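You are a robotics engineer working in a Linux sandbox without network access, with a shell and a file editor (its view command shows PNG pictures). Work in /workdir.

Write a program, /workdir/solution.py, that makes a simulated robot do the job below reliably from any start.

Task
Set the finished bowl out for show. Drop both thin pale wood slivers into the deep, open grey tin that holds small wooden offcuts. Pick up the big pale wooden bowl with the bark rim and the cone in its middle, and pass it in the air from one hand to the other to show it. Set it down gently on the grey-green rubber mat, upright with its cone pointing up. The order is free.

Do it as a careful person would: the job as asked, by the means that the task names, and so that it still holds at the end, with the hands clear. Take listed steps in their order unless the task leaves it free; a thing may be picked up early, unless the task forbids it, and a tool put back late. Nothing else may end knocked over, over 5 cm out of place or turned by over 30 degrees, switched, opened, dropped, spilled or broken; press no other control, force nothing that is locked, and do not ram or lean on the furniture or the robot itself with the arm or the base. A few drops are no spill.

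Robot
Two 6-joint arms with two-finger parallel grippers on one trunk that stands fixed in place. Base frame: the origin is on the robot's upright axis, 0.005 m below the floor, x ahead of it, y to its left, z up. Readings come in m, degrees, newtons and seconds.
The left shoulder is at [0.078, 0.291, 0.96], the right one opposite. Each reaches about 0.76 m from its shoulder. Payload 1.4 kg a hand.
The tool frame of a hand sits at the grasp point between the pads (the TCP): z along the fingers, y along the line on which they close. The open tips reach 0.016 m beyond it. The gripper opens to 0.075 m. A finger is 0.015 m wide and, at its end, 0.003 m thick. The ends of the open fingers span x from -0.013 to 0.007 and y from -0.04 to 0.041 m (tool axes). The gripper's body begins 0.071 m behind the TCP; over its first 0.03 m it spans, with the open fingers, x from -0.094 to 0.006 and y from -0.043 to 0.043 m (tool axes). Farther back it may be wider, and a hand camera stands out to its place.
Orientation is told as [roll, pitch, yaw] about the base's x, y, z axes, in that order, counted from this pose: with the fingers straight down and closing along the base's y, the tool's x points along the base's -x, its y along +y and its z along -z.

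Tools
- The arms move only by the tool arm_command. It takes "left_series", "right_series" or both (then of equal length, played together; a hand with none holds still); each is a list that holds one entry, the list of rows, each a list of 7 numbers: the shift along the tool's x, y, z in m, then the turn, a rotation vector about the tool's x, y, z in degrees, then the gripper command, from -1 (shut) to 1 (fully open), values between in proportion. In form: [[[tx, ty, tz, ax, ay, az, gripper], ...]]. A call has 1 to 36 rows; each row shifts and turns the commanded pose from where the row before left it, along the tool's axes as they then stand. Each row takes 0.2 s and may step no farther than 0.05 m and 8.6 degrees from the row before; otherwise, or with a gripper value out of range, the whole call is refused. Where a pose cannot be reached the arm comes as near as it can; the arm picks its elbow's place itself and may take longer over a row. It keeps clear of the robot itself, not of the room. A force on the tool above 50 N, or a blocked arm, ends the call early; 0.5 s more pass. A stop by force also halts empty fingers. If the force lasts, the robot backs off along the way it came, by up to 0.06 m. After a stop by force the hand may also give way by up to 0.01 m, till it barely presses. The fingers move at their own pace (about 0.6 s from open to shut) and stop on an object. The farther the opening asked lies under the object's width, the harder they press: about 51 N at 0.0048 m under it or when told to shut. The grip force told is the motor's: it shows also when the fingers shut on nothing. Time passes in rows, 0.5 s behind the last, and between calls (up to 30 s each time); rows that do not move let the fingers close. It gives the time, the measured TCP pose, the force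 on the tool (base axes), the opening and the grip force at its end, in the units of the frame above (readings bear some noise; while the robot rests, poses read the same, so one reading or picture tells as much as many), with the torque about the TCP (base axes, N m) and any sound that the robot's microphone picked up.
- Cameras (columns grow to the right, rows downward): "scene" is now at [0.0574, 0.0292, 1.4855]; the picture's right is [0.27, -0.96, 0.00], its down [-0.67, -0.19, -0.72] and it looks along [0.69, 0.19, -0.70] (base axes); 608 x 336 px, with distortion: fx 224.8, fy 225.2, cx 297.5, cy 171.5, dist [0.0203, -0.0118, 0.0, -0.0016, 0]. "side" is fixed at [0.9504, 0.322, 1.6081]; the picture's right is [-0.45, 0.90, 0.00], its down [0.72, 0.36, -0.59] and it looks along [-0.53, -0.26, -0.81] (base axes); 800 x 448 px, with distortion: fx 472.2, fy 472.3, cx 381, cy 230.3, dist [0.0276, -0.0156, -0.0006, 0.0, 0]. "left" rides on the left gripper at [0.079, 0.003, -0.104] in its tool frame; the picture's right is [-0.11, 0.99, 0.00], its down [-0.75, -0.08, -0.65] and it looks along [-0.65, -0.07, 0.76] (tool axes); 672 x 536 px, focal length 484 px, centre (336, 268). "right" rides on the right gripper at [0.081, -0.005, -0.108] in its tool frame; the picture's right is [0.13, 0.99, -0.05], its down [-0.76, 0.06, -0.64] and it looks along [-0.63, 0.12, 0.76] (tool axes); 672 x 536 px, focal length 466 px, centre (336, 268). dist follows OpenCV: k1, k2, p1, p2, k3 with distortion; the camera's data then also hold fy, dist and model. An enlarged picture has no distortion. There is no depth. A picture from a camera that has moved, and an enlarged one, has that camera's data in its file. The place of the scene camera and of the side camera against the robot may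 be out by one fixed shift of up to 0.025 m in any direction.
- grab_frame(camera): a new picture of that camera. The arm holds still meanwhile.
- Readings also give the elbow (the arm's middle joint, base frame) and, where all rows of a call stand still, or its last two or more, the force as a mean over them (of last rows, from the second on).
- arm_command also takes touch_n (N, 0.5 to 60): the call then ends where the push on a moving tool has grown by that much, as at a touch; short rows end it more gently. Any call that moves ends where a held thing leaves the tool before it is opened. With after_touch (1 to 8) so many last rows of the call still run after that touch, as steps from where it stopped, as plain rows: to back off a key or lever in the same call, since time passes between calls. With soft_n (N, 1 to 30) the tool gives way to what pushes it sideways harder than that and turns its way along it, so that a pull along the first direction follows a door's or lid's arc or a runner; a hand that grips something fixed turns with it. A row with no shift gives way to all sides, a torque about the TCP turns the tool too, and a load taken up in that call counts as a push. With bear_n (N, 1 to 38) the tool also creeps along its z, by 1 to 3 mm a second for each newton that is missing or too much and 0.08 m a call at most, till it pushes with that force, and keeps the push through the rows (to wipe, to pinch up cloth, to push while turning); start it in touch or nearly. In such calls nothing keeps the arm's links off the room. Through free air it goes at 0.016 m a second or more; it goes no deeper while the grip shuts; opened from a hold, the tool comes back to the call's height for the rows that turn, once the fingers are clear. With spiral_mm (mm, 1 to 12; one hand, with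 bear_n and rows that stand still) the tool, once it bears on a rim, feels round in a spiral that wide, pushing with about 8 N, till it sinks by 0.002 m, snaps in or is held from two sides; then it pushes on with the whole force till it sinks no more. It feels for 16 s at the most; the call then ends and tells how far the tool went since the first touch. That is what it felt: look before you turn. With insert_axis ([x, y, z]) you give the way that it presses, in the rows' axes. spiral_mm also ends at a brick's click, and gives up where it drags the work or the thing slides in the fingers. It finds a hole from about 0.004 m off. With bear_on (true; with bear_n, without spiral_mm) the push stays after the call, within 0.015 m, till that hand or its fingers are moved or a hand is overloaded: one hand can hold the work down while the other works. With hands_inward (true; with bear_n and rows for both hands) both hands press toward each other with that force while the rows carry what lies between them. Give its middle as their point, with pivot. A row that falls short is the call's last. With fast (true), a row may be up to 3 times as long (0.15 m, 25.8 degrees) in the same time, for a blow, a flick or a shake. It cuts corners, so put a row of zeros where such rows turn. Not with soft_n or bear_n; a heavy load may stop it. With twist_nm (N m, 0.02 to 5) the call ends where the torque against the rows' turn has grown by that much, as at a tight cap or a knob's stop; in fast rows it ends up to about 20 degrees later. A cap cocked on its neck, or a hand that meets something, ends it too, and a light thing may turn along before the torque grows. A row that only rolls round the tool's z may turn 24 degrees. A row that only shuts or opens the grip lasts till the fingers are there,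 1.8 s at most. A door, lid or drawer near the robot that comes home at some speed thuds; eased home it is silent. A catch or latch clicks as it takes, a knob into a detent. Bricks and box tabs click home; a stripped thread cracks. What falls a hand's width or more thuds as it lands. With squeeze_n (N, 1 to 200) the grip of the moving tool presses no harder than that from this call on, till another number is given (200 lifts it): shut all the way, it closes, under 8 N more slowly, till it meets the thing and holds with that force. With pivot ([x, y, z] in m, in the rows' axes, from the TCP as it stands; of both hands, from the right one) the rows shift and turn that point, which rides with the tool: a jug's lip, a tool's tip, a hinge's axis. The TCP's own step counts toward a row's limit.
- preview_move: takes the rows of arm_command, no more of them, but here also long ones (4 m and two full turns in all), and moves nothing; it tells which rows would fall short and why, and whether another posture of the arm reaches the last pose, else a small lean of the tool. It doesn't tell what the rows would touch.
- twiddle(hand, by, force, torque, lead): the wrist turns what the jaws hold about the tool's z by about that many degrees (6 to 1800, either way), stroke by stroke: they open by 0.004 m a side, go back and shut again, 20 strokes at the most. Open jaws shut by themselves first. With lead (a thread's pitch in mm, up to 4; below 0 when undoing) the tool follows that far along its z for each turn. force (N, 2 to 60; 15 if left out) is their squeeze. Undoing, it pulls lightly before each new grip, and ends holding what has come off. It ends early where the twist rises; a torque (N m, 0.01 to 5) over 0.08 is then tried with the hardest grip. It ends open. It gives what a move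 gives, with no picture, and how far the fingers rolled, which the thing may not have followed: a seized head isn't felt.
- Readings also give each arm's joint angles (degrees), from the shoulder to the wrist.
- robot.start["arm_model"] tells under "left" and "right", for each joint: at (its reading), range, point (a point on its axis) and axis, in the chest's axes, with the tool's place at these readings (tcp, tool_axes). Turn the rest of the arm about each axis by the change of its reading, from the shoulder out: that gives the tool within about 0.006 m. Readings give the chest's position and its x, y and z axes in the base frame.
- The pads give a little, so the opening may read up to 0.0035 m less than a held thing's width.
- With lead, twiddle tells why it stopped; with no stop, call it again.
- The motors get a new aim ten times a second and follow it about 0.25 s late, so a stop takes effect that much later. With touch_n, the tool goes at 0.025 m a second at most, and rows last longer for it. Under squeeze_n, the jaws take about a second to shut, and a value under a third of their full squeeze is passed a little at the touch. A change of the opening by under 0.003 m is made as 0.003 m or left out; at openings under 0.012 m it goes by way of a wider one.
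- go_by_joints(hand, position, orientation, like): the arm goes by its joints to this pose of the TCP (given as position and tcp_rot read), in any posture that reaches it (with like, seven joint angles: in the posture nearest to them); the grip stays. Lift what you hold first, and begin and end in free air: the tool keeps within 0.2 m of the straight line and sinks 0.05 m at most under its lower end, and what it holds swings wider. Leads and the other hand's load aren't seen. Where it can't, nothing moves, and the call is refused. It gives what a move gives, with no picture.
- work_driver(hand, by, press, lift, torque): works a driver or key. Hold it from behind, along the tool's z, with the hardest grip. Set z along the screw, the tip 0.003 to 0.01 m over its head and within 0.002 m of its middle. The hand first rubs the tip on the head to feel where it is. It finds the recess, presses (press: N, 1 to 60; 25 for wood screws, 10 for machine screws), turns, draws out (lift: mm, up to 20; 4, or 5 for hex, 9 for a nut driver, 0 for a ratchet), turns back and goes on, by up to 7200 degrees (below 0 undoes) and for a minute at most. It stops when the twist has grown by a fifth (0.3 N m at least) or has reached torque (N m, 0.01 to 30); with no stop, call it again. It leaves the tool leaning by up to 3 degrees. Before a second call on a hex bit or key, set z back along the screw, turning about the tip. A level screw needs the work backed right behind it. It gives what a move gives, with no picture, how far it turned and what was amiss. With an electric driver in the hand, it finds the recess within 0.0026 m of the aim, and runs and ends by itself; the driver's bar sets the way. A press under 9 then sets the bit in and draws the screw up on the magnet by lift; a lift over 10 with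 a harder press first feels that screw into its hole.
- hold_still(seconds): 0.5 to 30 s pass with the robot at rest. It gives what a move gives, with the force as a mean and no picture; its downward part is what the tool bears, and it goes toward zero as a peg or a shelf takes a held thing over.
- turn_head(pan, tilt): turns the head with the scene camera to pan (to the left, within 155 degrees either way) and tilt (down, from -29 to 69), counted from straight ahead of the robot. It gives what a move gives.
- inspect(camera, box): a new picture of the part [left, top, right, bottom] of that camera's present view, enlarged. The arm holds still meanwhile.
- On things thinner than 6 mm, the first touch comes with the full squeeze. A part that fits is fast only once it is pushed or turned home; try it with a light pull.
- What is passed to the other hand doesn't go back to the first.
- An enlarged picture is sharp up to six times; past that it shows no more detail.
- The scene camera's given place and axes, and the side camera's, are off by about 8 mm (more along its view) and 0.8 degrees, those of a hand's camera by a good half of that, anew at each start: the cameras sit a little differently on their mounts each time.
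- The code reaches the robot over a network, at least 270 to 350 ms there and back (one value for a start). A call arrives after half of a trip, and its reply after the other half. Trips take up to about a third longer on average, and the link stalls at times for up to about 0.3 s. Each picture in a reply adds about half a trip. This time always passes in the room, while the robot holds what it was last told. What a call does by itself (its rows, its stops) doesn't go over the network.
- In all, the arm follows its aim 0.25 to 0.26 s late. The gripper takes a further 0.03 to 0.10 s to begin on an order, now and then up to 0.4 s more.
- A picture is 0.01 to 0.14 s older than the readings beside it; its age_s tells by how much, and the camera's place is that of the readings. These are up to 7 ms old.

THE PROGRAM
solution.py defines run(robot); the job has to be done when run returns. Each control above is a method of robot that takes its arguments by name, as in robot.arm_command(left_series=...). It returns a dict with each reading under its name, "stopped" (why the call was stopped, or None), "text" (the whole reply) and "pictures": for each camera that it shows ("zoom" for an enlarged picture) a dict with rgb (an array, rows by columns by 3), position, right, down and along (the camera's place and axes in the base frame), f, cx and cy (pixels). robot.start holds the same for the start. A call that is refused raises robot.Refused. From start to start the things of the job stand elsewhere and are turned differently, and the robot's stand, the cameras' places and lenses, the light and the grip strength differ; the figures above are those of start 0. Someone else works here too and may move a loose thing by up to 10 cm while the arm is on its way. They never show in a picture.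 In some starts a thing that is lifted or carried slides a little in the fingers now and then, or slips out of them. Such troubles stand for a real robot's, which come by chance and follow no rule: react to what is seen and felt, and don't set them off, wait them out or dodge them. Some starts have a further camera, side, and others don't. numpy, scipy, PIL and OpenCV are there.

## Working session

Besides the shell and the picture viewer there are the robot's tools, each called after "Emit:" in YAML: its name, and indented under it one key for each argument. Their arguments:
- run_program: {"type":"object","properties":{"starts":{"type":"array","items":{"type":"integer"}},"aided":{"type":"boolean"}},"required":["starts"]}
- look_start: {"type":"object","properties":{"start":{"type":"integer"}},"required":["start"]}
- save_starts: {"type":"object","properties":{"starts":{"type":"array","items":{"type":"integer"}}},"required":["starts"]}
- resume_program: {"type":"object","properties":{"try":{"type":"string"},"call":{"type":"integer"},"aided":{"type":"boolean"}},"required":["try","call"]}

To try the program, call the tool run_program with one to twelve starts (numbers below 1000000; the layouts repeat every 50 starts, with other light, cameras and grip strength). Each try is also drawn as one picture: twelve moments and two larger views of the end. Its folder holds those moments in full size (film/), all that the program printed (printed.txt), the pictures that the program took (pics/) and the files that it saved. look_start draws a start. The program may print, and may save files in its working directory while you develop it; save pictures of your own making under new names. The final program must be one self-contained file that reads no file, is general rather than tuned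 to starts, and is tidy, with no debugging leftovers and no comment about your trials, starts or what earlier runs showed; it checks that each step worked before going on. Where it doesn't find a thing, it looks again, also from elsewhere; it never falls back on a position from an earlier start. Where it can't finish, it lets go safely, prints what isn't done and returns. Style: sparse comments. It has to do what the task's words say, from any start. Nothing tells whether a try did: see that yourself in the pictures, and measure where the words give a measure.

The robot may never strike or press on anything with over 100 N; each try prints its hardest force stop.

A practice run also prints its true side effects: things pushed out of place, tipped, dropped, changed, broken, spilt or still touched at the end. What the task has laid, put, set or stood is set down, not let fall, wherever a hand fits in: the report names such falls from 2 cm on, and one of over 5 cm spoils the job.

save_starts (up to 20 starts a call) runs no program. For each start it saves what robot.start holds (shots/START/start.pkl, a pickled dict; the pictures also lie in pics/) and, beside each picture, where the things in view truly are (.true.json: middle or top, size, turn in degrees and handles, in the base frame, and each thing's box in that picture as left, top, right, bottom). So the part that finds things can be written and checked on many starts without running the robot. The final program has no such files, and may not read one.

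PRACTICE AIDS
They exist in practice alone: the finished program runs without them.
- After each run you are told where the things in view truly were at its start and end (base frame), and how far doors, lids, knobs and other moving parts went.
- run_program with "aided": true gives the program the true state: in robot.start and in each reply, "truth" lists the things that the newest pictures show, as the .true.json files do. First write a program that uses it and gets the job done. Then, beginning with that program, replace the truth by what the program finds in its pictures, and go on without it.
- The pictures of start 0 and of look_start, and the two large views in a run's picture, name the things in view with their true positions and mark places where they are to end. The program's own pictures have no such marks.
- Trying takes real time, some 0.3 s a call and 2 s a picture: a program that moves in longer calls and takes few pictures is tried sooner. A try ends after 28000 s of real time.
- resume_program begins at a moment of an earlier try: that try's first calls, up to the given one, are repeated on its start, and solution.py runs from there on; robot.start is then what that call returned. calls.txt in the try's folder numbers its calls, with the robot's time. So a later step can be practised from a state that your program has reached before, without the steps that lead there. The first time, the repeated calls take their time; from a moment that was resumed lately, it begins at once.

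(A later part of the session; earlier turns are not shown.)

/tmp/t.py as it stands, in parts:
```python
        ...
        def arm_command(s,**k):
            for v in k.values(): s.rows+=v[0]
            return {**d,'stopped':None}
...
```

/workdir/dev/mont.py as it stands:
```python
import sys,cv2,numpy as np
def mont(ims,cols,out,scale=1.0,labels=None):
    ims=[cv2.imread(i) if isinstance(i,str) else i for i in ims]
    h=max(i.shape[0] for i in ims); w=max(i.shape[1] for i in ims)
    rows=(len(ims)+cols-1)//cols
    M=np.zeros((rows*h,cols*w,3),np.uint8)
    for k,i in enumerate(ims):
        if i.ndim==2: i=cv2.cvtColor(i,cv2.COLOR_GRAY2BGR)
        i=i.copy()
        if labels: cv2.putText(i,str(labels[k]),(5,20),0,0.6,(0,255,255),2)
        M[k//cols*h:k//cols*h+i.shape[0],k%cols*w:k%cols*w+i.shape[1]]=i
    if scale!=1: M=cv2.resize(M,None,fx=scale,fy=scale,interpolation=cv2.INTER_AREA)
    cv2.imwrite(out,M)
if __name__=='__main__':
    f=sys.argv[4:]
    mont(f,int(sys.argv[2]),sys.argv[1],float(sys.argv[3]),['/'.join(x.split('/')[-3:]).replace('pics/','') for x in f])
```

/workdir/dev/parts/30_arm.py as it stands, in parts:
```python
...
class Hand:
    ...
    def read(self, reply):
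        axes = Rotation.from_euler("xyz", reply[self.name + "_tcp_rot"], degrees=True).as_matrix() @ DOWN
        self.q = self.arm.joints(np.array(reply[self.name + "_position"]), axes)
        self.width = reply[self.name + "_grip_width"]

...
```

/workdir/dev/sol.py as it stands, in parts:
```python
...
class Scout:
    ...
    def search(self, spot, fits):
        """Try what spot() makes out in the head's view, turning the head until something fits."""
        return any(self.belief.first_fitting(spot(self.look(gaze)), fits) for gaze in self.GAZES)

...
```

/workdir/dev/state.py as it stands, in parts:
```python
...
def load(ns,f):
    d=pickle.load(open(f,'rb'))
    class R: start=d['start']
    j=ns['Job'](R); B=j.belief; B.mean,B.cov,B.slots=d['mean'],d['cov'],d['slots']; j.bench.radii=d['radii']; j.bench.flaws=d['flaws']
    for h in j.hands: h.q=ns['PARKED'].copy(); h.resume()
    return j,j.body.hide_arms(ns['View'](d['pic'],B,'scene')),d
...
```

Emit:
run_program:
  starts: [61,62,63,64,65,66,67,68,69,70,71,72]
  aided: true

```text
start 61: the program ran to its end; ended at 247 s after 139 calls; force stops 0; side effects: none; picture: runs/020_start61/film.png
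truly, at the start (base frame, m): wood sliver middle [0.439, -0.075, 0.866], turned 4.0 degrees; scrap tin middle [0.569, -0.343, 0.89], turned 123.0 degrees; wood sliver middle [0.443, -0.17, 0.866], turned 4.0 degrees; volcano bowl middle [0.477, 0.316, 0.923], turned 97.0 degrees; rubber mat top [0.472, -0.116, 0.864], turned 2.0 degrees; parted off stub middle [0.556, -0.323, 0.874], turned 123.0 degrees; parted off stub middle [0.558, -0.364, 0.877], turned 123.0 degrees; parted off stub middle [0.592, -0.341, 0.876], turned 123.0 degrees; rubber mat middle [0.472, -0.116, 0.861], turned 4.0 degrees; lid middle [0.44, 0.629, 0.96], turned 31.0 degrees; felt wax applicator middle [0.685, -0.234, 0.879], turned -29.0 degrees; green dye bottle middle [0.44, 0.629, 0.911], turned 31.0 degrees; mount board show card middle [0.721, -0.354, 0.859], turned -85.0 degrees; oil applicator middle [0.749, -0.096, 0.879], turned 63.0 degrees; top drawer middle [0.536, 0.565, 0.72], slid to 0.0 (shut 0.0, open 0.383)
truly, at the end (base frame, m): wood sliver middle [0.571, -0.354, 0.87], turned -22.0 degrees; scrap tin middle [0.569, -0.343, 0.89], turned 123.0 degrees; wood sliver middle [0.554, -0.342, 0.865], turned -16.0 degrees; volcano bowl middle [0.472, -0.117, 0.928], turned -7.0 degrees; rubber mat top [0.473, -0.115, 0.864], turned 2.0 degrees; lid middle [0.44, 0.629, 0.96], turned 31.0 degrees; green dye bottle middle [0.44, 0.629, 0.911], turned 31.0 degrees
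truly, parts that move: top drawer slides from 0 (shut) to 383 (open) mm: 0 at the start, 0 to 0 on the way, 0 at the end; bench cupboard door turns from 0 (shut) to 100 (open) degrees: 0 at the start, 0 to 0 on the way, 0 at the end
Done.

start 62: the program ran to its end; ended at 254 s after 135 calls; force stops 0; side effects: none; picture: runs/020_start62/film.png
truly, at the start (base frame, m): wood sliver middle [0.492, -0.012, 0.867], turned 5.0 degrees; scrap tin middle [0.502, -0.403, 0.891], turned -92.0 degrees; wood sliver middle [0.497, -0.109, 0.867], turned 5.0 degrees; volcano bowl middle [0.529, 0.303, 0.925], turned -86.0 degrees; rubber mat top [0.526, -0.053, 0.865], turned 3.0 degrees; parted off stub middle [0.501, -0.426, 0.876], turned -92.0 degrees; rubber mat middle [0.526, -0.053, 0.862], turned 5.0 degrees; felt wax applicator middle [0.716, -0.298, 0.882], turned -4.0 degrees; top drawer middle [0.574, 0.466, 0.72], slid to 0.0 (shut 0.0, open 0.388); oil applicator middle [0.727, -0.201, 0.882], turned -12.0 degrees; mount board show card middle [0.754, -0.469, 0.86], turned -87.0 degrees; second drawer middle [0.573, 0.466, 0.582], slid to 0.0 (shut 0.0, open 0.388); bench cupboard door middle [0.401, -0.161, 0.473], turned to 0.0 degrees (shut 0.0, open 100.0)
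truly, at the end (base frame, m): wood sliver middle [0.501, -0.409, 0.87], turned 3.0 degrees; scrap tin middle [0.502, -0.403, 0.891], turned -92.0 degrees; wood sliver middle [0.514, -0.414, 0.866], turned -36.0 degrees; volcano bowl middle [0.525, -0.055, 0.93], turned -161.0 degrees; rubber mat top [0.527, -0.053, 0.865], turned 3.0 degrees; parted off stub middle [0.5, -0.428, 0.876], turned -93.0 degrees; parted off stub middle [0.523, -0.391, 0.877], turned -92.0 degrees
truly, parts that move: top drawer slides from 0 (shut) to 388 (open) mm: 0 at the start, 0 to 0 on the way, 0 at the end; second drawer slides from 0 (shut) to 388 (open) mm: 0 at the start, 0 to 0 on the way, 0 at the end; bench cupboard door turns from 0 (shut) to 100 (open) degrees: 0 at the start, 0 to 0 on the way, 0 at the end
Done.

start 63: the program ran to its end; ended at 566 s after 292 calls; force stops 0; side effects: none; picture: runs/020_start63/film.png
truly, at the start (base frame, m): wood sliver middle [0.423, 0.081, 0.765], turned -1.0 degrees; scrap tin middle [0.513, -0.167, 0.786], turned 13.0 degrees; wood sliver middle [0.418, -0.004, 0.765], turned -1.0 degrees; volcano bowl middle [0.434, 0.342, 0.816], turned -94.0 degrees; rubber mat top [0.449, 0.042, 0.763], turned -3.0 degrees; rubber mat middle [0.449, 0.042, 0.761], turned -1.0 degrees; lid middle [0.4, -0.37, 0.9], turned -19.0 degrees; parted off stub middle [0.5, -0.153, 0.775], turned 13.0 degrees; penetrating oil can middle [0.4, -0.37, 0.833], turned -19.0 degrees; parted off stub middle [0.508, -0.186, 0.775], turned 13.0 degrees; parted off stub middle [0.532, -0.163, 0.772], turned 13.0 degrees
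truly, at the end (base frame, m): wood sliver middle [0.532, -0.145, 0.774], turned -29.0 degrees; scrap tin middle [0.519, -0.165, 0.786], turned 13.0 degrees; wood sliver middle [0.528, -0.17, 0.767], turned -60.0 degrees; volcano bowl middle [0.452, 0.055, 0.82], turned 144.0 degrees; rubber mat top [0.452, 0.05, 0.763], turned -4.0 degrees; lid middle [0.4, -0.37, 0.9], turned -19.0 degrees; lid middle [0.392, 0.703, 0.975], turned -116.0 degrees; penetrating oil can middle [0.4, -0.37, 0.833], turned -19.0 degrees; deionised water bottle middle [0.392, 0.703, 0.87], turned -116.0 degrees
truly, parts that move: bench cupboard door turns from 0 (shut) to 100 (open) degrees: 0 at the start, 0 to 0 on the way, 0 at the end; top drawer slides from 0 (shut) to 339 (open) mm: 0 at the start, 0 to 0 on the way, 0 at the end; second drawer slides from 0 (shut) to 339 (open) mm: 0 at the start, 0 to 0 on the way, 0 at the end
Setback: a move was cut short: stopped in row 5 (right hand): the held thing left the tool; the commanded pose is now the measured one.
Not done: only 1 of the two slivers were seen into the tin.

start 64: the program ran to its end; ended at 256 s after 149 calls; force stops 0; side effects: none; picture: runs/020_start64/film.png
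truly, at the start (base frame, m): wood sliver middle [0.435, -0.107, 0.777], turned -7.0 degrees; scrap tin middle [0.537, -0.399, 0.799], turned 174.0 degrees; wood sliver middle [0.422, -0.193, 0.777], turned -7.0 degrees; volcano bowl middle [0.471, 0.193, 0.829], turned -97.0 degrees; rubber mat top [0.457, -0.15, 0.775], turned -9.0 degrees; glue bottle middle [0.456, 0.477, 0.858], turned 108.0 degrees; rubber mat middle [0.457, -0.15, 0.773], turned -7.0 degrees; parted off stub middle [0.546, -0.418, 0.786], turned 174.0 degrees; felt wax applicator middle [0.623, -0.349, 0.791], turned 12.0 degrees; polish cap middle [0.68, 0.129, 0.868], turned -8.0 degrees; oil applicator middle [0.687, -0.213, 0.791], turned -41.0 degrees
truly, at the end (base frame, m): wood sliver middle [0.539, -0.403, 0.776], turned 24.0 degrees; scrap tin middle [0.537, -0.399, 0.799], turned 174.0 degrees; wood sliver middle [0.555, -0.398, 0.783], turned -19.0 degrees; volcano bowl middle [0.458, -0.153, 0.833], turned -173.0 degrees; rubber mat top [0.458, -0.15, 0.775], turned -9.0 degrees; glue bottle middle [0.456, 0.477, 0.858], turned 108.0 degrees
truly, parts that move: bench cupboard door turns from 0 (shut) to 100 (open) degrees: 0 at the start, 0 to 0 on the way, 0 at the end; top drawer slides from 0 (shut) to 345 (open) mm: 0 at the start, 0 to 0 on the way, 0 at the end; second drawer slides from 0 (shut) to 345 (open) mm: 0 at the start, 0 to 0 on the way, 0 at the end
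Setback: the sliver no longer lies where it lay.
Done.

start 65: the program ran to its end; ended at 245 s after 136 calls; force stops 0; side effects: none; picture: runs/020_start65/film.png
truly, at the start (base frame, m): wood sliver middle [0.408, -0.069, 0.775], turned -4.0 degrees; scrap tin middle [0.47, -0.372, 0.796], turned -86.0 degrees; wood sliver middle [0.399, -0.155, 0.775], turned -4.0 degrees; volcano bowl middle [0.469, 0.141, 0.827], turned -6.0 degrees; rubber mat top [0.433, -0.11, 0.774], turned -6.0 degrees; parted off stub middle [0.452, -0.363, 0.786], turned -86.0 degrees; rubber mat middle [0.433, -0.11, 0.771], turned -4.0 degrees; parted off stub middle [0.486, -0.361, 0.785], turned -86.0 degrees; parted off stub middle [0.471, -0.392, 0.783], turned -86.0 degrees; felt wax applicator middle [0.634, -0.313, 0.789], turned 15.0 degrees; oil applicator middle [0.655, -0.189, 0.789], turned 36.0 degrees; mount board show card middle [0.622, -0.412, 0.769], turned -88.0 degrees
truly, at the end (base frame, m): wood sliver middle [0.465, -0.376, 0.777], turned 5.0 degrees; scrap tin middle [0.47, -0.372, 0.796], turned -86.0 degrees; wood sliver middle [0.477, -0.381, 0.777], turned -3.0 degrees; volcano bowl middle [0.428, -0.112, 0.832], turned -22.0 degrees; rubber mat top [0.433, -0.11, 0.774], turned -6.0 degrees; parted off stub middle [0.452, -0.363, 0.786], turned -87.0 degrees; parted off stub middle [0.471, -0.393, 0.783], turned -87.0 degrees
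truly, parts that move: bench cupboard door turns from 0 (shut) to 100 (open) degrees: 0 at the start, 0 to 0 on the way, 0 at the end; top drawer slides from 0 (shut) to 345 (open) mm: 0 at the start, 0 to 0 on the way, 0 at the end; second drawer slides from 0 (shut) to 345 (open) mm: 0 at the start, 0 to 0 on the way, 0 at the end
Done.

start 66: the program ran to its end; ended at 267 s after 150 calls; force stops 0; side effects: none; picture: runs/020_start66/film.png
truly, at the start (base frame, m): wood sliver middle [0.451, -0.087, 0.852], turned -2.0 degrees; scrap tin middle [0.47, -0.406, 0.875], turned -159.0 degrees; wood sliver middle [0.444, -0.181, 0.852], turned -2.0 degrees; volcano bowl middle [0.497, 0.214, 0.908], turned 98.0 degrees; rubber mat top [0.479, -0.131, 0.85], turned -4.0 degrees; parted off stub middle [0.474, -0.384, 0.864], turned -159.0 degrees; parted off stub middle [0.449, -0.414, 0.861], turned -159.0 degrees; parted off stub middle [0.488, -0.42, 0.862], turned -159.0 degrees; rubber mat middle [0.479, -0.131, 0.847], turned -2.0 degrees; felt wax applicator middle [0.633, -0.353, 0.866], turned -31.0 degrees; oil applicator middle [0.72, -0.228, 0.866], turned -20.0 degrees; mount board show card middle [0.684, -0.482, 0.846], turned -93.0 degrees; top drawer middle [0.605, 0.445, 0.709], slid to 0.0 (shut 0.0, open 0.378); rubber stamp middle [0.779, -0.421, 0.886], turned -94.0 degrees; second drawer middle [0.605, 0.445, 0.574], slid to 0.0 (shut 0.0, open 0.378); bench cupboard door middle [0.368, -0.144, 0.468], turned to 0.0 degrees (shut 0.0, open 100.0)
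truly, at the end (base frame, m): wood sliver middle [0.475, -0.396, 0.854], turned -11.0 degrees; scrap tin middle [0.47, -0.406, 0.875], turned -159.0 degrees; wood sliver middle [0.478, -0.402, 0.854], turned -9.0 degrees; volcano bowl middle [0.477, -0.132, 0.914], turned -7.0 degrees; rubber mat top [0.48, -0.131, 0.85], turned -4.0 degrees; parted off stub middle [0.449, -0.414, 0.861], turned -159.0 degrees; parted off stub middle [0.474, -0.381, 0.864], turned -160.0 degrees; parted off stub middle [0.488, -0.42, 0.861], turned -160.0 degrees
truly, parts that move: top drawer slides from 0 (shut) to 378 (open) mm: 0 at the start, 0 to 0 on the way, 0 at the end; second drawer slides from 0 (shut) to 378 (open) mm: 0 at the start, 0 to 0 on the way, 0 at the end; bench cupboard door turns from 0 (shut) to 100 (open) degrees: 0 at the start, 0 to 0 on the way, 0 at the end
Setback: the sliver no longer lies where it lay.
Done.

start 67: the program ran to its end; ended at 307 s after 159 calls; force stops 0; side effects: none; picture: runs/020_start67/film.png
truly, at the start (base frame, m): wood sliver middle [0.449, 0.122, 0.742], turned 1.0 degrees; scrap tin middle [0.564, -0.111, 0.762], turned -109.0 degrees; wood sliver middle [0.447, 0.04, 0.742], turned 1.0 degrees; volcano bowl middle [0.44, 0.415, 0.792], turned 96.0 degrees; rubber mat top [0.476, 0.085, 0.741], turned -1.0 degrees; rubber mat middle [0.476, 0.085, 0.738], turned 1.0 degrees; parted off stub middle [0.551, -0.097, 0.752], turned -109.0 degrees; parted off stub middle [0.558, -0.129, 0.75], turned -109.0 degrees; lid middle [0.563, -0.289, 0.868], turned -72.0 degrees; parted off stub middle [0.583, -0.107, 0.752], turned -109.0 degrees; penetrating oil can middle [0.563, -0.289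, 0.806], turned -72.0 degrees
truly, at the end (base frame, m): wood sliver middle [0.563, -0.101, 0.744], turned 54.0 degrees; scrap tin middle [0.564, -0.111, 0.762], turned -109.0 degrees; wood sliver middle [0.576, -0.123, 0.741], turned -29.0 degrees; volcano bowl middle [0.476, 0.096, 0.797], turned 21.0 degrees; rubber mat top [0.479, 0.098, 0.741], turned -1.0 degrees
truly, parts that move: bench cupboard door turns from 0 (shut) to 100 (open) degrees: 0 at the start, 0 to 0 on the way, 0 at the end; top drawer slides from 0 (shut) to 332 (open) mm: 0 at the start, 0 to 0 on the way, 0 at the end; second drawer slides from 0 (shut) to 332 (open) mm: 0 at the start, 0 to 0 on the way, 0 at the end
Setback: a move was cut short: stopped in row 10 (right hand): the held thing left the tool; the commanded pose is now the measured one.
Done.

start 68: the program ran to its end; ended at 289 s after 152 calls; force stops 0; side effects: none; picture: runs/020_start68/film.png
truly, at the start (base frame, m): wood sliver middle [0.416, 0.179, 0.771], turned 8.0 degrees; scrap tin middle [0.469, -0.102, 0.792], turned 10.0 degrees; wood sliver middle [0.424, 0.094, 0.771], turned 8.0 degrees; volcano bowl middle [0.457, 0.391, 0.822], turned 12.0 degrees; rubber mat top [0.448, 0.144, 0.769], turned 6.0 degrees; rubber mat middle [0.448, 0.144, 0.767], turned 8.0 degrees; parted off stub middle [0.456, -0.087, 0.78], turned 10.0 degrees; parted off stub middle [0.462, -0.122, 0.782], turned 10.0 degrees; parted off stub middle [0.489, -0.099, 0.779], turned 10.0 degrees; glue bottle middle [0.464, -0.292, 0.844], turned 168.0 degrees; lid middle [0.351, 0.609, 0.894], turned -112.0 degrees; oil bottle middle [0.351, 0.609, 0.831], turned -112.0 degrees; oil applicator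 middle [0.635, -0.083, 0.783], turned 58.0 degrees
truly, at the end (base frame, m): wood sliver middle [0.471, -0.116, 0.773], turned -29.0 degrees; scrap tin middle [0.469, -0.102, 0.792], turned 10.0 degrees; wood sliver middle [0.478, -0.112, 0.77], turned -53.0 degrees; volcano bowl middle [0.449, 0.14, 0.826], turned -78.0 degrees; rubber mat top [0.448, 0.144, 0.769], turned 6.0 degrees; lid middle [0.351, 0.609, 0.894], turned -112.0 degrees; oil bottle middle [0.351, 0.609, 0.831], turned -112.0 degrees
truly, parts that move: top drawer slides from 0 (shut) to 341 (open) mm: 0 at the start, 0 to 0 on the way, 0 at the end; second drawer slides from 0 (shut) to 341 (open) mm: 0 at the start, 0 to 0 on the way, 0 at the end; bench cupboard door turns from 0 (shut) to 100 (open) degrees: 0 at the start, 0 to 0 on the way, 0 at the end
Setback: the sliver no longer lies where it lay.
Done.

start 69: the program ran to its end; ended at 290 s after 150 calls; force stops 0; side effects: none; picture: runs/020_start69/film.png
truly, at the start (base frame, m): wood sliver middle [0.467, 0.146, 0.874], turned -2.0 degrees; scrap tin middle [0.469, -0.172, 0.897], turned 51.0 degrees; wood sliver middle [0.459, 0.05, 0.874], turned -2.0 degrees; volcano bowl middle [0.503, 0.435, 0.932], turned 83.0 degrees; rubber mat top [0.496, 0.101, 0.872], turned -4.0 degrees; parted off stub middle [0.447, -0.169, 0.885], turned 51.0 degrees; parted off stub middle [0.477, -0.193, 0.885], turned 51.0 degrees; parted off stub middle [0.483, -0.154, 0.882], turned 51.0 degrees; rubber mat middle [0.496, 0.101, 0.869], turned -2.0 degrees; felt wax applicator middle [0.663, -0.355, 0.887], turned -24.0 degrees; top drawer middle [0.622, 0.459, 0.728], slid to 0.0 (shut 0.0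, open 0.386); mount board show card middle [0.689, -0.489, 0.867], turned -92.0 degrees; oil applicator middle [0.738, -0.273, 0.887], turned 29.0 degrees; bench cupboard door middle [0.375, -0.14, 0.481], turned to 0.0 degrees (shut 0.0, open 100.0)
truly, at the end (base frame, m): wood sliver middle [0.476, -0.172, 0.877], turned -40.0 degrees; scrap tin middle [0.469, -0.172, 0.897], turned 51.0 degrees; wood sliver middle [0.479, -0.174, 0.873], turned -36.0 degrees; volcano bowl middle [0.497, 0.097, 0.937], turned -7.0 degrees; rubber mat top [0.496, 0.099, 0.872], turned -5.0 degrees
truly, parts that move: top drawer slides from 0 (shut) to 386 (open) mm: 0 at the start, 0 to 0 on the way, 0 at the end; bench cupboard door turns from 0 (shut) to 100 (open) degrees: 0 at the start, 0 to 0 on the way, 0 at the end; second drawer slides from 0 (shut) to 386 (open) mm: 0 at the start, 0 to 0 on the way, 0 at the end
Setback: the sliver no longer lies where it lay.
Done.

start 70: the program ran to its end; ended at 248 s after 135 calls; force stops 0; side effects: none; picture: runs/020_start70/film.png
truly, at the start (base frame, m): wood sliver middle [0.427, -0.138, 0.868], turned 0.0 degrees; scrap tin middle [0.392, -0.481, 0.892], turned 99.0 degrees; wood sliver middle [0.423, -0.234, 0.868], turned 0.0 degrees; volcano bowl middle [0.496, 0.24, 0.925], turned 83.0 degrees; rubber mat top [0.457, -0.182, 0.866], turned -2.0 degrees; rubber mat middle [0.457, -0.182, 0.863], turned 0.0 degrees; parted off stub middle [0.413, -0.49, 0.881], turned 99.0 degrees; deionised water bottle middle [0.436, 0.561, 0.988], turned 94.0 degrees; lid middle [0.436, 0.561, 1.107], turned 94.0 degrees; felt wax applicator middle [0.637, -0.387, 0.883], turned 12.0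 degrees; oil applicator middle [0.686, -0.237, 0.883], turned 22.0 degrees; mount board show card middle [0.679, -0.518, 0.862], turned -87.0 degrees; lid middle [0.6, 0.517, 1.006], turned 36.0 degrees; oil bottle middle [0.6, 0.517, 0.936], turned 36.0 degrees; bench cupboard door middle [0.346, -0.184, 0.477], turned to 0.0 degrees (shut 0.0, open 100.0); wax lid middle [0.825, -0.335, 0.894], turned 28.0 degrees
truly, at the end (base frame, m): wood sliver middle [0.382, -0.482, 0.874], turned -61.0 degrees; scrap tin middle [0.392, -0.481, 0.892], turned 99.0 degrees; wood sliver middle [0.397, -0.475, 0.867], turned 8.0 degrees; volcano bowl middle [0.453, -0.174, 0.931], turned -7.0 degrees; rubber mat top [0.46, -0.176, 0.866], turned -3.0 degrees; parted off stub middle [0.373, -0.497, 0.878], turned 99.0 degrees; lid middle [0.436, 0.561, 1.107], turned 94.0 degrees; parted off stub middle [0.413, -0.49, 0.881], turned 99.0 degrees; deionised water bottle middle [0.436, 0.561, 0.988], turned 94.0 degrees
truly, parts that move: bench cupboard door turns from 0 (shut) to 100 (open) degrees: 0 at the start, 0 to 0 on the way, 0 at the end; top drawer slides from 0 (shut) to 384 (open) mm: 0 at the start, 0 to 0 on the way, 0 at the end
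Done.

start 71: the program ran to its end; ended at 238 s after 130 calls; force stops 0; side effects: none; picture: runs/020_start71/film.png
truly, at the start (base frame, m): wood sliver middle [0.403, -0.115, 0.853], turned 1.0 degrees; scrap tin middle [0.481, -0.365, 0.876], turned 172.0 degrees; wood sliver middle [0.401, -0.211, 0.853], turned 1.0 degrees; volcano bowl middle [0.501, 0.119, 0.911], turned 2.0 degrees; rubber mat top [0.434, -0.158, 0.851], turned -1.0 degrees; parted off stub middle [0.459, -0.362, 0.861], turned 172.0 degrees; rubber mat middle [0.434, -0.158, 0.849], turned 1.0 degrees; parted off stub middle [0.494, -0.348, 0.866], turned 172.0 degrees; parted off stub middle [0.489, -0.386, 0.863], turned 172.0 degrees; top drawer middle [0.492, 0.551, 0.708], slid to 0.0 (shut 0.0, open 0.385); oil applicator middle [0.633, -0.132, 0.868], turned 23.0 degrees; birch blank middle [0.67, 0.391, 0.878], turned 3.0 degrees; mount board show card middle [0.676, -0.378, 0.847], turned -88.0 degrees; felt wax applicator middle [0.705, -0.214, 0.868], turned 36.0 degrees; sanding block middle [0.64, 0.583, 0.862], turned 83.0 degrees; second drawer middle [0.491, 0.551, 0.571], slid to 0.0 (shut 0.0, open 0.385)
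truly, at the end (base frame, m): wood sliver middle [0.479, -0.355, 0.856], turned -37.0 degrees; scrap tin middle [0.481, -0.365, 0.876], turned 172.0 degrees; wood sliver middle [0.484, -0.36, 0.852], turned -42.0 degrees; volcano bowl middle [0.434, -0.153, 0.916], turned -87.0 degrees; rubber mat top [0.436, -0.155, 0.851], turned -1.0 degrees; parted off stub middle [0.459, -0.363, 0.861], turned 172.0 degrees; parted off stub middle [0.489, -0.386, 0.863], turned 172.0 degrees
truly, parts that move: top drawer slides from 0 (shut) to 385 (open) mm: 0 at the start, 0 to 0 on the way, 0 at the end; second drawer slides from 0 (shut) to 385 (open) mm: 0 at the start, 0 to 0 on the way, 0 at the end; bench cupboard door turns from 0 (shut) to 100 (open) degrees: 0 at the start, 0 to 0 on the way, 0 at the end
Done.

start 72: the program ran to its end; ended at 266 s after 140 calls; force stops 0; side effects: none; picture: runs/020_start72/film.png
truly, at the start (base frame, m): wood sliver middle [0.494, 0.064, 0.778], turned -2.0 degrees; scrap tin middle [0.555, -0.303, 0.8], turned -55.0 degrees; wood sliver middle [0.488, -0.023, 0.778], turned -2.0 degrees; volcano bowl middle [0.628, 0.268, 0.83], turned -9.0 degrees; rubber mat top [0.52, 0.023, 0.776], turned -4.0 degrees; rubber mat middle [0.52, 0.023, 0.774], turned -2.0 degrees; parted off stub middle [0.534, -0.305, 0.788], turned -55.0 degrees; glue bottle middle [0.412, -0.448, 0.863], turned -47.0 degrees; parted off stub middle [0.564, -0.284, 0.788], turned -55.0 degrees; parted off stub middle [0.567, -0.32, 0.786], turned -55.0 degrees
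truly, at the end (base frame, m): wood sliver middle [0.569, -0.301, 0.784], turned -14.0 degrees; scrap tin middle [0.558, -0.303, 0.8], turned -55.0 degrees; wood sliver middle [0.554, -0.291, 0.78], turned -37.0 degrees; volcano bowl middle [0.517, 0.018, 0.835], turned -69.0 degrees; rubber mat top [0.52, 0.023, 0.776], turned -4.0 degrees; glue bottle middle [0.412, -0.448, 0.863], turned -47.0 degrees
truly, parts that move: top drawer slides from 0 (shut) to 348 (open) mm: 0 at the start, 0 to 0 on the way, 0 at the end; bench cupboard door turns from 0 (shut) to 100 (open) degrees: 0 at the start, 0 to 0 on the way, 0 at the end; second drawer slides from 0 (shut) to 348 (open) mm: 0 at the start, 0 to 0 on the way, 0 at the end
Done.
```

```bash
cd /workdir/runs; grep -B14 -A6 "held thing left" 020_start63/out.txt | head -24 | cut -c1-150; echo; grep -B6 -A1 "held thing left" 020_start67/out.txt | head -9 | cut -c1-150; grep "slivers scene" 020_start67/out.txt | cut -c1-150; echo; grep -A12 "bin_sliver" 020_start72/out.txt | cut -c1-140; python ../dev/summ.py 020 | grep ^020
```

```text
 56    97       fit mat right 1.00 err [-6 -1 8]
 56    97       slivers right [('[417 85 775]', 177, 53, '[-7 -0 10]')]
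 57   100       mv r [413 85 788] e [0 0 9] [0.2 0.1 0.1] q [52 56 66 38 112 51] w25.5/0 F [2 3 5] 
 58   103       mv r [415 85 788] e [3 0 9] [0.2 -0.6 0.1] q [52 56 66 37 112 51] w6.7/42 F [0 -0 4] 
 59   106       mv r [410 82 830] e [-2 -3 -11] [-1.3 0.7 0.3] q [52 54 60 48 112 51] w6.7/43 F [-4 -7 -2] 
 59   106     bin_sliver (right,357,25)
 59   106       travel (right,([0.503 -0.169 0.878],R(z17,x-163)),0)
 60   110         mv r [502 -165 873] e [-0 3 -5] [-0.3 1.1 -0.1] q [18 32 89 32 92 2] w6.7/42 F [4 2 1] 
 60   110       reach_into_tin (right,R(z17,x-163))
 61   110         fit tin right 0.88 err [-7 -1]
 62   113         mv r [504 -166 858] e [1 4 6] [0.5 -0.5 -0.1] q [18 32 93 26 92 1] w6.7/42 F [-0 1 2] 
 63   115         mv r [502 -168 853] e [0 1 1] [0.0 0.0 0.2] q [18 33 93 26 92 1] w6.7/42 F [0 -0 2] 
 64   115         fit tin right 0.78 err [-7 -1]
 65   118         mv r [511 -165 830] e [8 4 12] [0.7 -1.9 0.2] q [18 36 95 19 92 1] w6.7/41 F [-0 -0 4] 
 66   120         NOTE arm_command stopped in row 5 (right hand): the held thing left the tool; the commanded pose is now the measured one
 67   121     recover (a move was cut short: stopped in row 5 (right hand): the held thing left the tool; the commanded pose is now the measured one)
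 67   121       let_go (left)
 67   121       let_go (right)
 67   121         withdraw (right)
 68   123           mv r [473 -175 878] e [1 2 -3] [-0.0 0.1 0.1] q [18 25 100 27 92 1] w0.0/0 F [5 0 -1] 
 68   123           park (right)
 69   129             mv r [146 -481 1072] e [1 -1 1] [-0.4 -0.1 0.7] q [-65 -20 100 78 90 -1] w0.0/0 F [1 -1 2] 

 24    44       mv r [436 40 771] e [-2 -1 -2] [0.1 -0.0 0.2] q [43 56 70 37 102 41] w24.3/0 F [-6 -6 1] 
 25    46       mv r [438 40 772] e [0 -1 -2] [0.0 -0.0 0.1] q [43 56 69 38 103 41] w24.3/0 F [-5 -5 0] 
 26    46       fit mat right 1.00 err [-7 1 6]
 26    46       slivers right [('[440 41 751]', -179, 31, '[-7 1 9]')]
 27    50       mv r [438 41 762] e [1 0 7] [0.1 -0.2 -0.1] q [43 58 69 36 103 41] w24.6/0 F [-1 -0 3] 
 28    53       mv r [439 41 762] e [2 1 7] [0.2 -0.4 -0.0] q [43 58 69 36 103 41] w7.3/37 F [-4 -4 3] 
 29    56       NOTE arm_command stopped in row 10 (right hand): the held thing left the tool; the commanded pose is now the measured one
 30    57     recover (a move was cut short: stopped in row 10 (right hand): the held thing left the tool; the commanded pose is now the measured one)
 30    57       let_go (left)
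 17    21       slivers scene [('[437 43 758]', -179, 31, '[-10 3 16]'), ('[437 124 758]', -179, 50, '[-12 2 16]')]
 41    66       slivers scene [('[435 21 750]', -179, 31, '[-7 2 8]'), ('[439 123 750]', -179, 51, '[-10 0 8]')]
 70   122       slivers scene [('[439 129 748]', -179, 50, '[-11 -0 6]')]
 99   178       slivers scene []

 28    51     bin_sliver (right,357,20)
 28    51       travel (right,([0.558 -0.303 0.892],R(z-0,x180)),0)
 29    55         mv r [557 -301 882] e [-1 2 -10] [-0.3 1.0 -0.3] q [0 48 59 55 90 -2] w8.3/32 F [4 1 -0] 
 29    55       reach_into_tin (right,R(z-0,x180))
 30    55         fit tin right 0.87 err [3 1]
 31    58         mv r [555 -301 861] e [-1 0 -7] [-0.1 0.6 -0.4] q [-0 48 65 50 90 -2] w8.3/32 F [8 0 0] 
 32    60         mv r [555 -302 866] e [-0 -0 -2] [-0.0 0.2 0.1] q [-0 47 65 50 90 -3] w8.3/32 F [5 -0 1] 
 33    60         fit tin right 0.84 err [3 2]
 34    63         mv r [557 -300 842] e [2 1 10] [0.0 -1.1 0.3] q [-0 47 71 43 90 -3] w8.3/32 F [0 0 1] 
 35    65         mv r [556 -301 831] e [0 -0 -1] [0.1 -0.2 0.1] q [-0 48 71 43 90 -3] w8.3/32 F [-3 0 1] 
 36    67       mv r [555 -301 828] e [-0 -0 -3] [0.0 0.5 0.1] q [-0 49 70 43 90 -3] w23.8/0 F [-6 -0 -1] 
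 37    70       mv r [552 -301 880] e [-3 0 -13] [0.1 1.4 0.1] q [-0 47 62 55 90 -3] w23.8/0 F [-1 1 -2] 
 37    70     park (right)
--
 58   107     bin_sliver (right,358,35)
 58   107       travel (right,([0.552 -0.301 0.891],R(z-0,x180)),0)
 59   112         mv r [553 -300 884] e [1 0 -7] [-0.2 0.7 -0.1] q [-0 32 89 26 90 -3] w6.9/50 F [5 1 -0] 
 59   112       reach_into_tin (right,R(z-0,x180))
 60   112         fit tin right 0.96 err [4 2]
 61   115         mv r [554 -300 871] e [2 1 6] [-0.1 -0.8 -0.2] q [-0 32 93 21 90 -3] w6.9/51 F [0 1 1] 
 62   117         mv r [552 -301 864] e [-1 0 -1] [0.3 -0.0 0.2] q [-1 33 93 21 89 -3] w6.9/51 F [-2 0 0] 
 63   117         fit tin right 0.81 err [5 2]
 64   120         mv r [564 -301 843] e [11 0 14] [0.1 -2.8 0.1] q [-1 35 96 13 89 -3] w6.6/50 F [0 -0 4] 
 65   122         mv r [561 -301 836] e [8 0 7] [0.2 -2.4 0.2] q [-1 36 97 12 89 -3] w6.6/50 F [-2 1 5] 
 66   124         mv r [546 -302 823] e [-7 -1 -6] [0.1 1.5 -0.0] q [-1 36 97 15 89 -3] w6.6/50 F [-5 0 3] 
 67   126         mv r [546 -301 823] e [-7 -0 -6] [0.1 1.8 -0.0] q [-1 37 97 16 89 -3] w6.6/50 F [-4 0 3] 
 68   128       mv r [545 -302 821] e [-8 -1 -7] [-0.1 2.2 -0.1] q [-1 37 97 16 89 -3] w23.8/0 F [-3 0 2] 
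020_start61 pinch 0.0506r 0.051r 0.0687r hand 1.05 F10 e17 sh 0.88 0.89 0.85 tilt 4
020_start62 pinch 0.0225r 0.0637r 0.0617r hand 1.06 F13 e10 sh 0.93 0.93 0.73 tilt 2
020_start63 pinch 0.0268r 0.0653r 0.0813r hand 4.3 F10 e21 sh 0.88 0.93 0.78 tilt 5
020_start64 pinch 0.859r 0.858r 0.913r 0.909r 0.878r hand 2.18 F9 e12 sh 0.91 0.94 0.77 tilt 3
020_start65 pinch 0.00335r 0.00325r 0.00178r hand 0.124 F7 e11 sh 0.93 0.92 0.83 tilt 4
020_start66 pinch 0.00886r 0.00941r 0.0216r 0.00944r 0.0222r hand 1.07 F11 e23 sh 0.95 0.93 0.83 tilt 5
020_start67 pinch 0.0704r 0.2r 0.0366r 0.294r 0.388r hand 18.5 F9 e16 sh 0.93 0.93 0.86 tilt 4
020_start68 pinch 0.0928r 0.517l 0.515l 0.511l 0.516l hand 4.84 F13 e14 sh 0.88 0.85 9 tilt 3
020_start69 pinch 0.39r 1.63l 1.63l 0.988l 1.65l hand 0.846 F9 e11 sh 0.95 0.91 9 tilt 4
020_start70 pinch 0.0544r 0.0561r 0.0547r hand 0.89 F12 e19 sh 0.96 0.95 0.81 tilt 4
020_start71 pinch 0.00708r 0.00841r 0.00485r hand 0.481 F10 e15 sh 0.92 0.89 0.8 tilt 5
020_start72 pinch 0.000215r 0.36r 0.36r hand 2.14 F12 e28 sh 0.85 0.89 0.81 tilt 6
```

```bash
cd /workdir/runs; python ../dev/mont.py /tmp/m.jpg 3 0.75 020_start63/o056*sliv* 020_start63/o064*tin* $(ls 020_start63/o07*tin* | head -1) $(ls 020_start72/o05*sliv* | tail -1) 020_start72/o063*tin* $(ls 020_start72/o07*tin* | head -1)
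```

```text
(no output)
```

View /tmp/m.jpg

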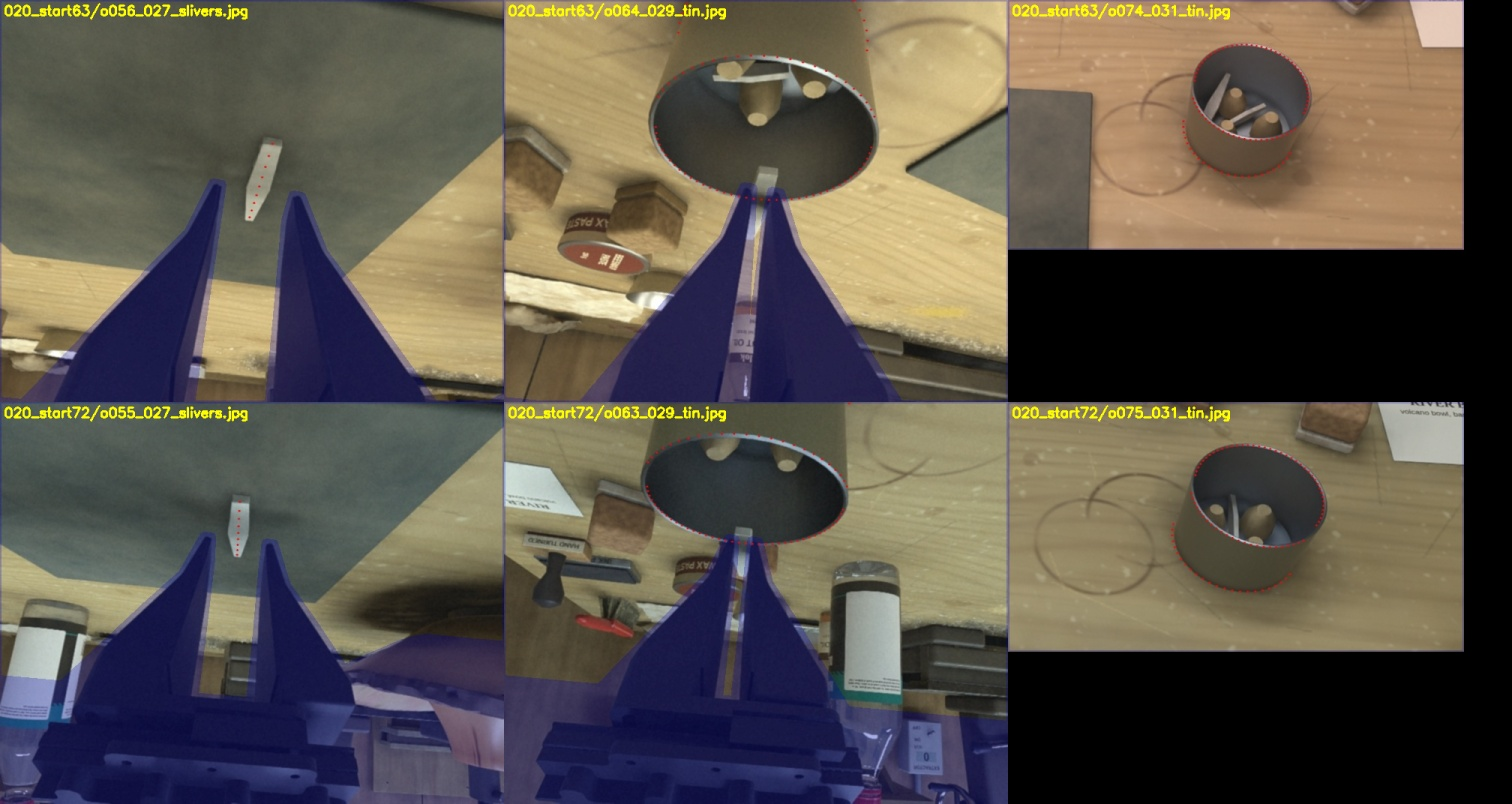

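```bash
cd /workdir/dev; cat > slo.py <<'E'
import pickle,glob,re,sys,numpy as np
rows=[]
for d in sorted(sum((glob.glob(f'/workdir/runs/{p}*') for p in sys.argv[1:]),[])):
    rec=pickle.load(open(d+'/rec.pkl','rb')); L=open(d+'/out.txt').read().splitlines(); k=0
    for n,l in enumerate(L):
        if 'bin_sliver' in l: lean=l.split(',')[-1][:-1]
        if 'reach_into_tin' in l: k=0
        if re.search(r'fit tin (left|right) \d',l):
            k+=1
            if k!=2: continue
            T=rec[int(l.split()[0])][2].get('truth') or []
            tin=[t for t in T if t['name']=='scrap tin']; S=[t for t in T if t['name']=='wood sliver']
            if not tin or not S: continue
            s=max(S,key=lambda t:t['centre'][2]); o=(np.array(s['centre'])-tin[0]['centre'])*1000
            if o[2]<20: continue
            a=np.radians((s['yaw']+90)%180-90); u=np.array([np.cos(a),np.sin(a)]); ends=[o[:2]+e*u*s['size'][0]*500*np.cos(np.radians(s['tilt'] if s['tilt']<60 else 0)) for e in(1,-1)]
            w=[re.search(r' w([\d.]+/\d+)',x).group(1) for x in L[n-3:n] if ' mv ' in x][-1]
            rows.append((tin[0]['size'][0]*500-max(map(np.linalg.norm,ends)),f"{d.split('start')[1]} L{s['size'][0]*1000:.0f} lean{lean} al{o[:2]@u:.0f} ac{np.cross([*u,0],o)[2]:.0f} h{o[2]-tin[0]['size'][2]*500:.0f} t{s['tilt']} w{w}",o[:2]@u,s['size'][0]))
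rows.sort()
for m,t,*_ in rows[:22]: print(f'{m:.0f}',t)
A=np.array([r[2:] for r in rows]); print(len(rows),'margin pct',np.percentile([r[0] for r in rows],[10,25,50]).round(), 'long',A[A[:,1]>.045,0].mean(),A[A[:,1]>.045,0].std(),'short',A[A[:,1]<.045,0].mean(),A[A[:,1]<.045,0].std())
E
python slo.py 012 013 015 018 019 020
```

```text
-10 17 L53 lean30 al26 ac-0 h22 t1 w5.3/31
3 72 L58 lean35 al14 ac1 h19 t3 w6.9/51
4 63 L55 lean25 al11 ac2 h20 t1 w6.7/42
8 56 L35 lean20 al18 ac0 h19 t2 w6.2/28
9 50 L54 lean25 al6 ac2 h19 t1 w7.4/34
10 65 L56 lean20 al-5 ac-4 h23 t1 w7.9/25
10 13 L55 lean20 al5 ac3 h19 t0 w7.9/39
11 10 L61 lean30 al7 ac1 h25 t3 w8.4/35
11 67 L53 lean35 al5 ac1 h20 t0 w7.0/36
12 23 L54 lean20 al4 ac0 h20 t1 w7.6/36
12 5 L56 lean35 al4 ac1 h17 t3 w7.7/33
12 54 L59 lean20 al4 ac2 h21 t0 w8.2/39
13 39 L64 lean20 al5 ac0 h25 t1 w9.2/30
13 8 L56 lean20 al3 ac0 h19 t9 w7.7/35
14 28 L61 lean20 al4 ac-0 h23 t14 w8.8/34
14 55 L56 lean35 al2 ac0 h18 t1 w7.8/36
14 57 L62 lean30 al4 ac-1 h20 t8 w9.0/33
14 59 L56 lean20 al-2 ac-0 h24 t1 w8.0/38
14 24 L54 lean25 al1 ac-1 h16 t1 w7.6/34
14 9 L56 lean20 al2 ac1 h20 t1 w7.7/40
15 15 L56 lean20 al1 ac1 h19 t0 w8.0/30
15 53 L38 lean25 al13 ac-1 h21 t0 w6.8/28
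113 margin pct [12. 15. 18.] long 1.82062033273812 4.420001481213496 short 1.5852877024727283 3.387106339132623
```

```bash
cd /workdir; grep -B3 -m1 " w5.3/" runs/015_start17/out.txt | cut -c1-140; grep -B3 -m1 " w6.9/" runs/020_start72/out.txt | cut -c1-140;  grep -B3 -m1 " w6.2/" runs/019_start56/out.txt | cut -c1-140; grep -B3 -m1 " w6.8/" runs/019_start53/out.txt | cut -c1-140; sed -n 56,59p runs/020_start63/calls.txt | cut -c1-200; python - <<'E'
import pickle,numpy as np
r=pickle.load(open('/workdir/runs/020_start63/rec.pkl','rb')); print(np.round(r[58][1]['right_series'][0],3)[:,6], r[58][1].keys())
E
cat > solution.py <<'E'
import numpy as np
def run(robot):
    def sl():
        T=robot.grab_frame(camera='right')['truth']; p=np.array(robot.start['right_position'])
        s=min((t for t in T if t['name']=='wood sliver'),key=lambda t:np.linalg.norm(t['centre']-p)); print(s['centre'],s['yaw'],s['tilt'])
    def close(gs,n):
        r=robot.arm_command(right_series=[[[0]*6+[g] for g in gs]],squeeze_n=n); print(n,r['right_position'],r['right_grip_width'],r['right_finger_force']); sl()
    sl(); close([-0.44,-0.68,-0.92,-1,-1,-1,-1,-1,-1],28)
E
```

```text
 57   107       mv r [429 111 798] e [-2 -5 -15] [-1.4 0.8 0.2] q [52 66 45 49 112 47] w5.4/30 F [-1 -0 -2] 
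 57   107     bin_sliver (right,0.581,30)
 57   107       travel (right,([0.553 -0.118 0.851],R(z20,x-160)),0)
 58   111         mv r [551 -117 841] e [-1 2 -9] [-0.5 0.7 -0.3] q [21 46 74 30 90 0] w5.3/30 F [5 2 0] 
 55    98       fit mat right 1.00 err [-0 0 5]
 55    98       slivers right [('[491 64 785]', 178, 56, '[-3 0 7]')]
 56   101       mv r [484 65 797] e [-0 1 10] [0.1 0.0 -0.1] q [44 60 60 36 114 39] w23.8/1 F [-2 0 4] 
 57   104       mv r [487 67 797] e [3 3 9] [0.4 -0.7 0.1] q [44 60 59 35 114 38] w6.9/51 F [-4 -4 2] 
 25    42       slivers right [('[501 -63 767]', -179, 34, '[1 1 7]')]
 26    45       mv r [496 -63 779] e [-2 -0 8] [-0.1 0.3 0.3] q [29 52 76 34 98 28] w24.2/0 F [-2 -1 5] 
 27    48       mv r [499 -62 780] e [1 1 9] [0.1 -0.4 0.2] q [29 52 76 33 99 28] w5.9/28 F [-2 -2 6] 
 28    51       mv r [496 -64 822] e [-3 -2 -10] [-0.6 1.0 0.1] q [29 49 72 43 98 28] w6.2/28 F [5 3 -3] 
 42    72       fit mat right 1.00 err [-7 1 3]
 42    72       slivers right [('[508 -16 834]', 180, 36, '[-10 1 5]')]
 43    75       mv r [505 -16 845] e [2 0 7] [0.1 -0.0 0.1] q [35 50 64 42 105 30] w24.3/0 F [2 3 4] 
 44    78       mv r [506 -16 845] e [3 -0 7] [0.3 -0.5 0.1] q [35 50 65 41 105 30] w6.8/28 F [-2 -2 4] 
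56 97.5 s grab_frame
57 100.2 s arm_command
58 103.3 s arm_command
59 106.2 s arm_command
[-0.44 -0.68 -0.92 -1.   -1.   -1.   -1.   -1.   -1.  ] dict_keys(['right_series', 'squeeze_n'])
```

Emit:
resume_program:
  try: "020_start63"
  call: 57
  aided: true

```text
start 63: the program ran to its end; ended at 104 s after 3 calls; force stops 0; side effects: shaving is still touched; bowl mat is still touched; picture: runs/021_start63/film.png
truly, at the start (base frame, m): wood sliver middle [0.423, 0.081, 0.765], turned -1.0 degrees; scrap tin middle [0.513, -0.167, 0.786], turned 13.0 degrees; wood sliver middle [0.418, -0.004, 0.765], turned -1.0 degrees; volcano bowl middle [0.434, 0.342, 0.816], turned -94.0 degrees; rubber mat top [0.449, 0.042, 0.763], turned -3.0 degrees; rubber mat middle [0.449, 0.042, 0.761], turned -1.0 degrees; lid middle [0.4, -0.37, 0.9], turned -19.0 degrees; parted off stub middle [0.5, -0.153, 0.775], turned 13.0 degrees; penetrating oil can middle [0.4, -0.37, 0.833], turned -19.0 degrees; parted off stub middle [0.508, -0.186, 0.775], turned 13.0 degrees; parted off stub middle [0.532, -0.163, 0.772], turned 13.0 degrees
truly, at the end (base frame, m): wood sliver middle [0.424, 0.085, 0.765], turned 0.0 degrees; scrap tin middle [0.513, -0.167, 0.786], turned 13.0 degrees; wood sliver middle [0.522, -0.172, 0.767], turned -60.0 degrees; volcano bowl middle [0.434, 0.342, 0.816], turned -94.0 degrees; rubber mat top [0.452, 0.052, 0.763], turned -4.0 degrees; rubber mat middle [0.452, 0.052, 0.761], turned -2.0 degrees; parted off stub middle [0.5, -0.153, 0.775], turned 13.0 degrees; parted off stub middle [0.532, -0.163, 0.772], turned 13.0 degrees; parted off stub middle [0.508, -0.186, 0.775], turned 13.0 degrees;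 lid middle [0.392, 0.703, 0.975], turned -116.0 degrees; oil applicator middle [0.682, -0.184, 0.779], turned -39.0 degrees; deionised water bottle middle [0.392, 0.703, 0.87], turned -116.0 degrees; top drawer middle [0.53, 0.446, 0.637], slid to 0.0 (shut 0.0, open 0.339); bench cupboard door middle [0.347, -0.092, 0.421], turned to 0.0 degrees (shut 0.0, open 100.0); felt wax applicator middle [0.662, -0.273, 0.779], turned -49.0 degrees
truly, parts that move: bench cupboard door turns from 0 (shut) to 100 (open) degrees: 0 at the start, 0 to 0 on the way, 0 at the end; top drawer slides from 0 (shut) to 339 (open) mm: 0 at the start, 0 to 0 on the way, 0 at the end
[0.424, 0.085, 0.765] -2.0 0
28 [0.4163, 0.0999, 0.7894] 0.0076 42.1
[0.424, 0.085, 0.765] 0.0 0
```

```bash
cd /workdir; awk '$1>=53 && $1<=57' runs/015_start17/out.txt | cut -c1-140 | head -7; cat > solution.py <<'E'
import numpy as np
def run(robot):
    p=np.array(robot.start['right_position'])
    def sl():
        T=robot.grab_frame(camera='right')['truth']
        s=min((t for t in T if t['name']=='wood sliver'),key=lambda t:np.linalg.norm(t['centre']-p)); return s['centre'],s['yaw'],s['tilt']
    def close(gs,n,show=True):
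        r=robot.arm_command(right_series=[[[0]*6+[g] for g in gs]],squeeze_n=n)
        if show: print(n,r['right_position'],r['right_grip_width'],r['right_finger_force'],*sl())
    for k in range(4):
        close([-0.44,-0.68,-0.92,-1,-1,-1,-1,-1,-1],28); close([-0.36]*4,28,False)
E
```

```text
 53    98       mv r [433 116 770] e [1 1 0] [0.3 -0.2 0.0] q [52 67 50 42 111 47] w24.5/0 F [-3 -2 2] 
 54    98       fit mat right 1.00 err [-9 -7 3]
 54    98       slivers right [('[436 115 748]', -180, 51, '[-13 -7 6]')]
 55   101       mv r [432 116 761] e [1 0 9] [0.1 -0.1 0.0] q [52 68 50 41 112 47] w24.5/0 F [-2 -3 4] 
 56   104       mv r [433 115 761] e [2 0 9] [-0.0 -0.3 0.0] q [52 68 50 41 112 47] w5.4/31 F [-5 -6 3] 
 57   107       mv r [429 111 798] e [-2 -5 -15] [-1.4 0.8 0.2] q [52 66 45 49 112 47] w5.4/30 F [-1 -0 -2] 
 57   107     bin_sliver (right,0.581,30)
```

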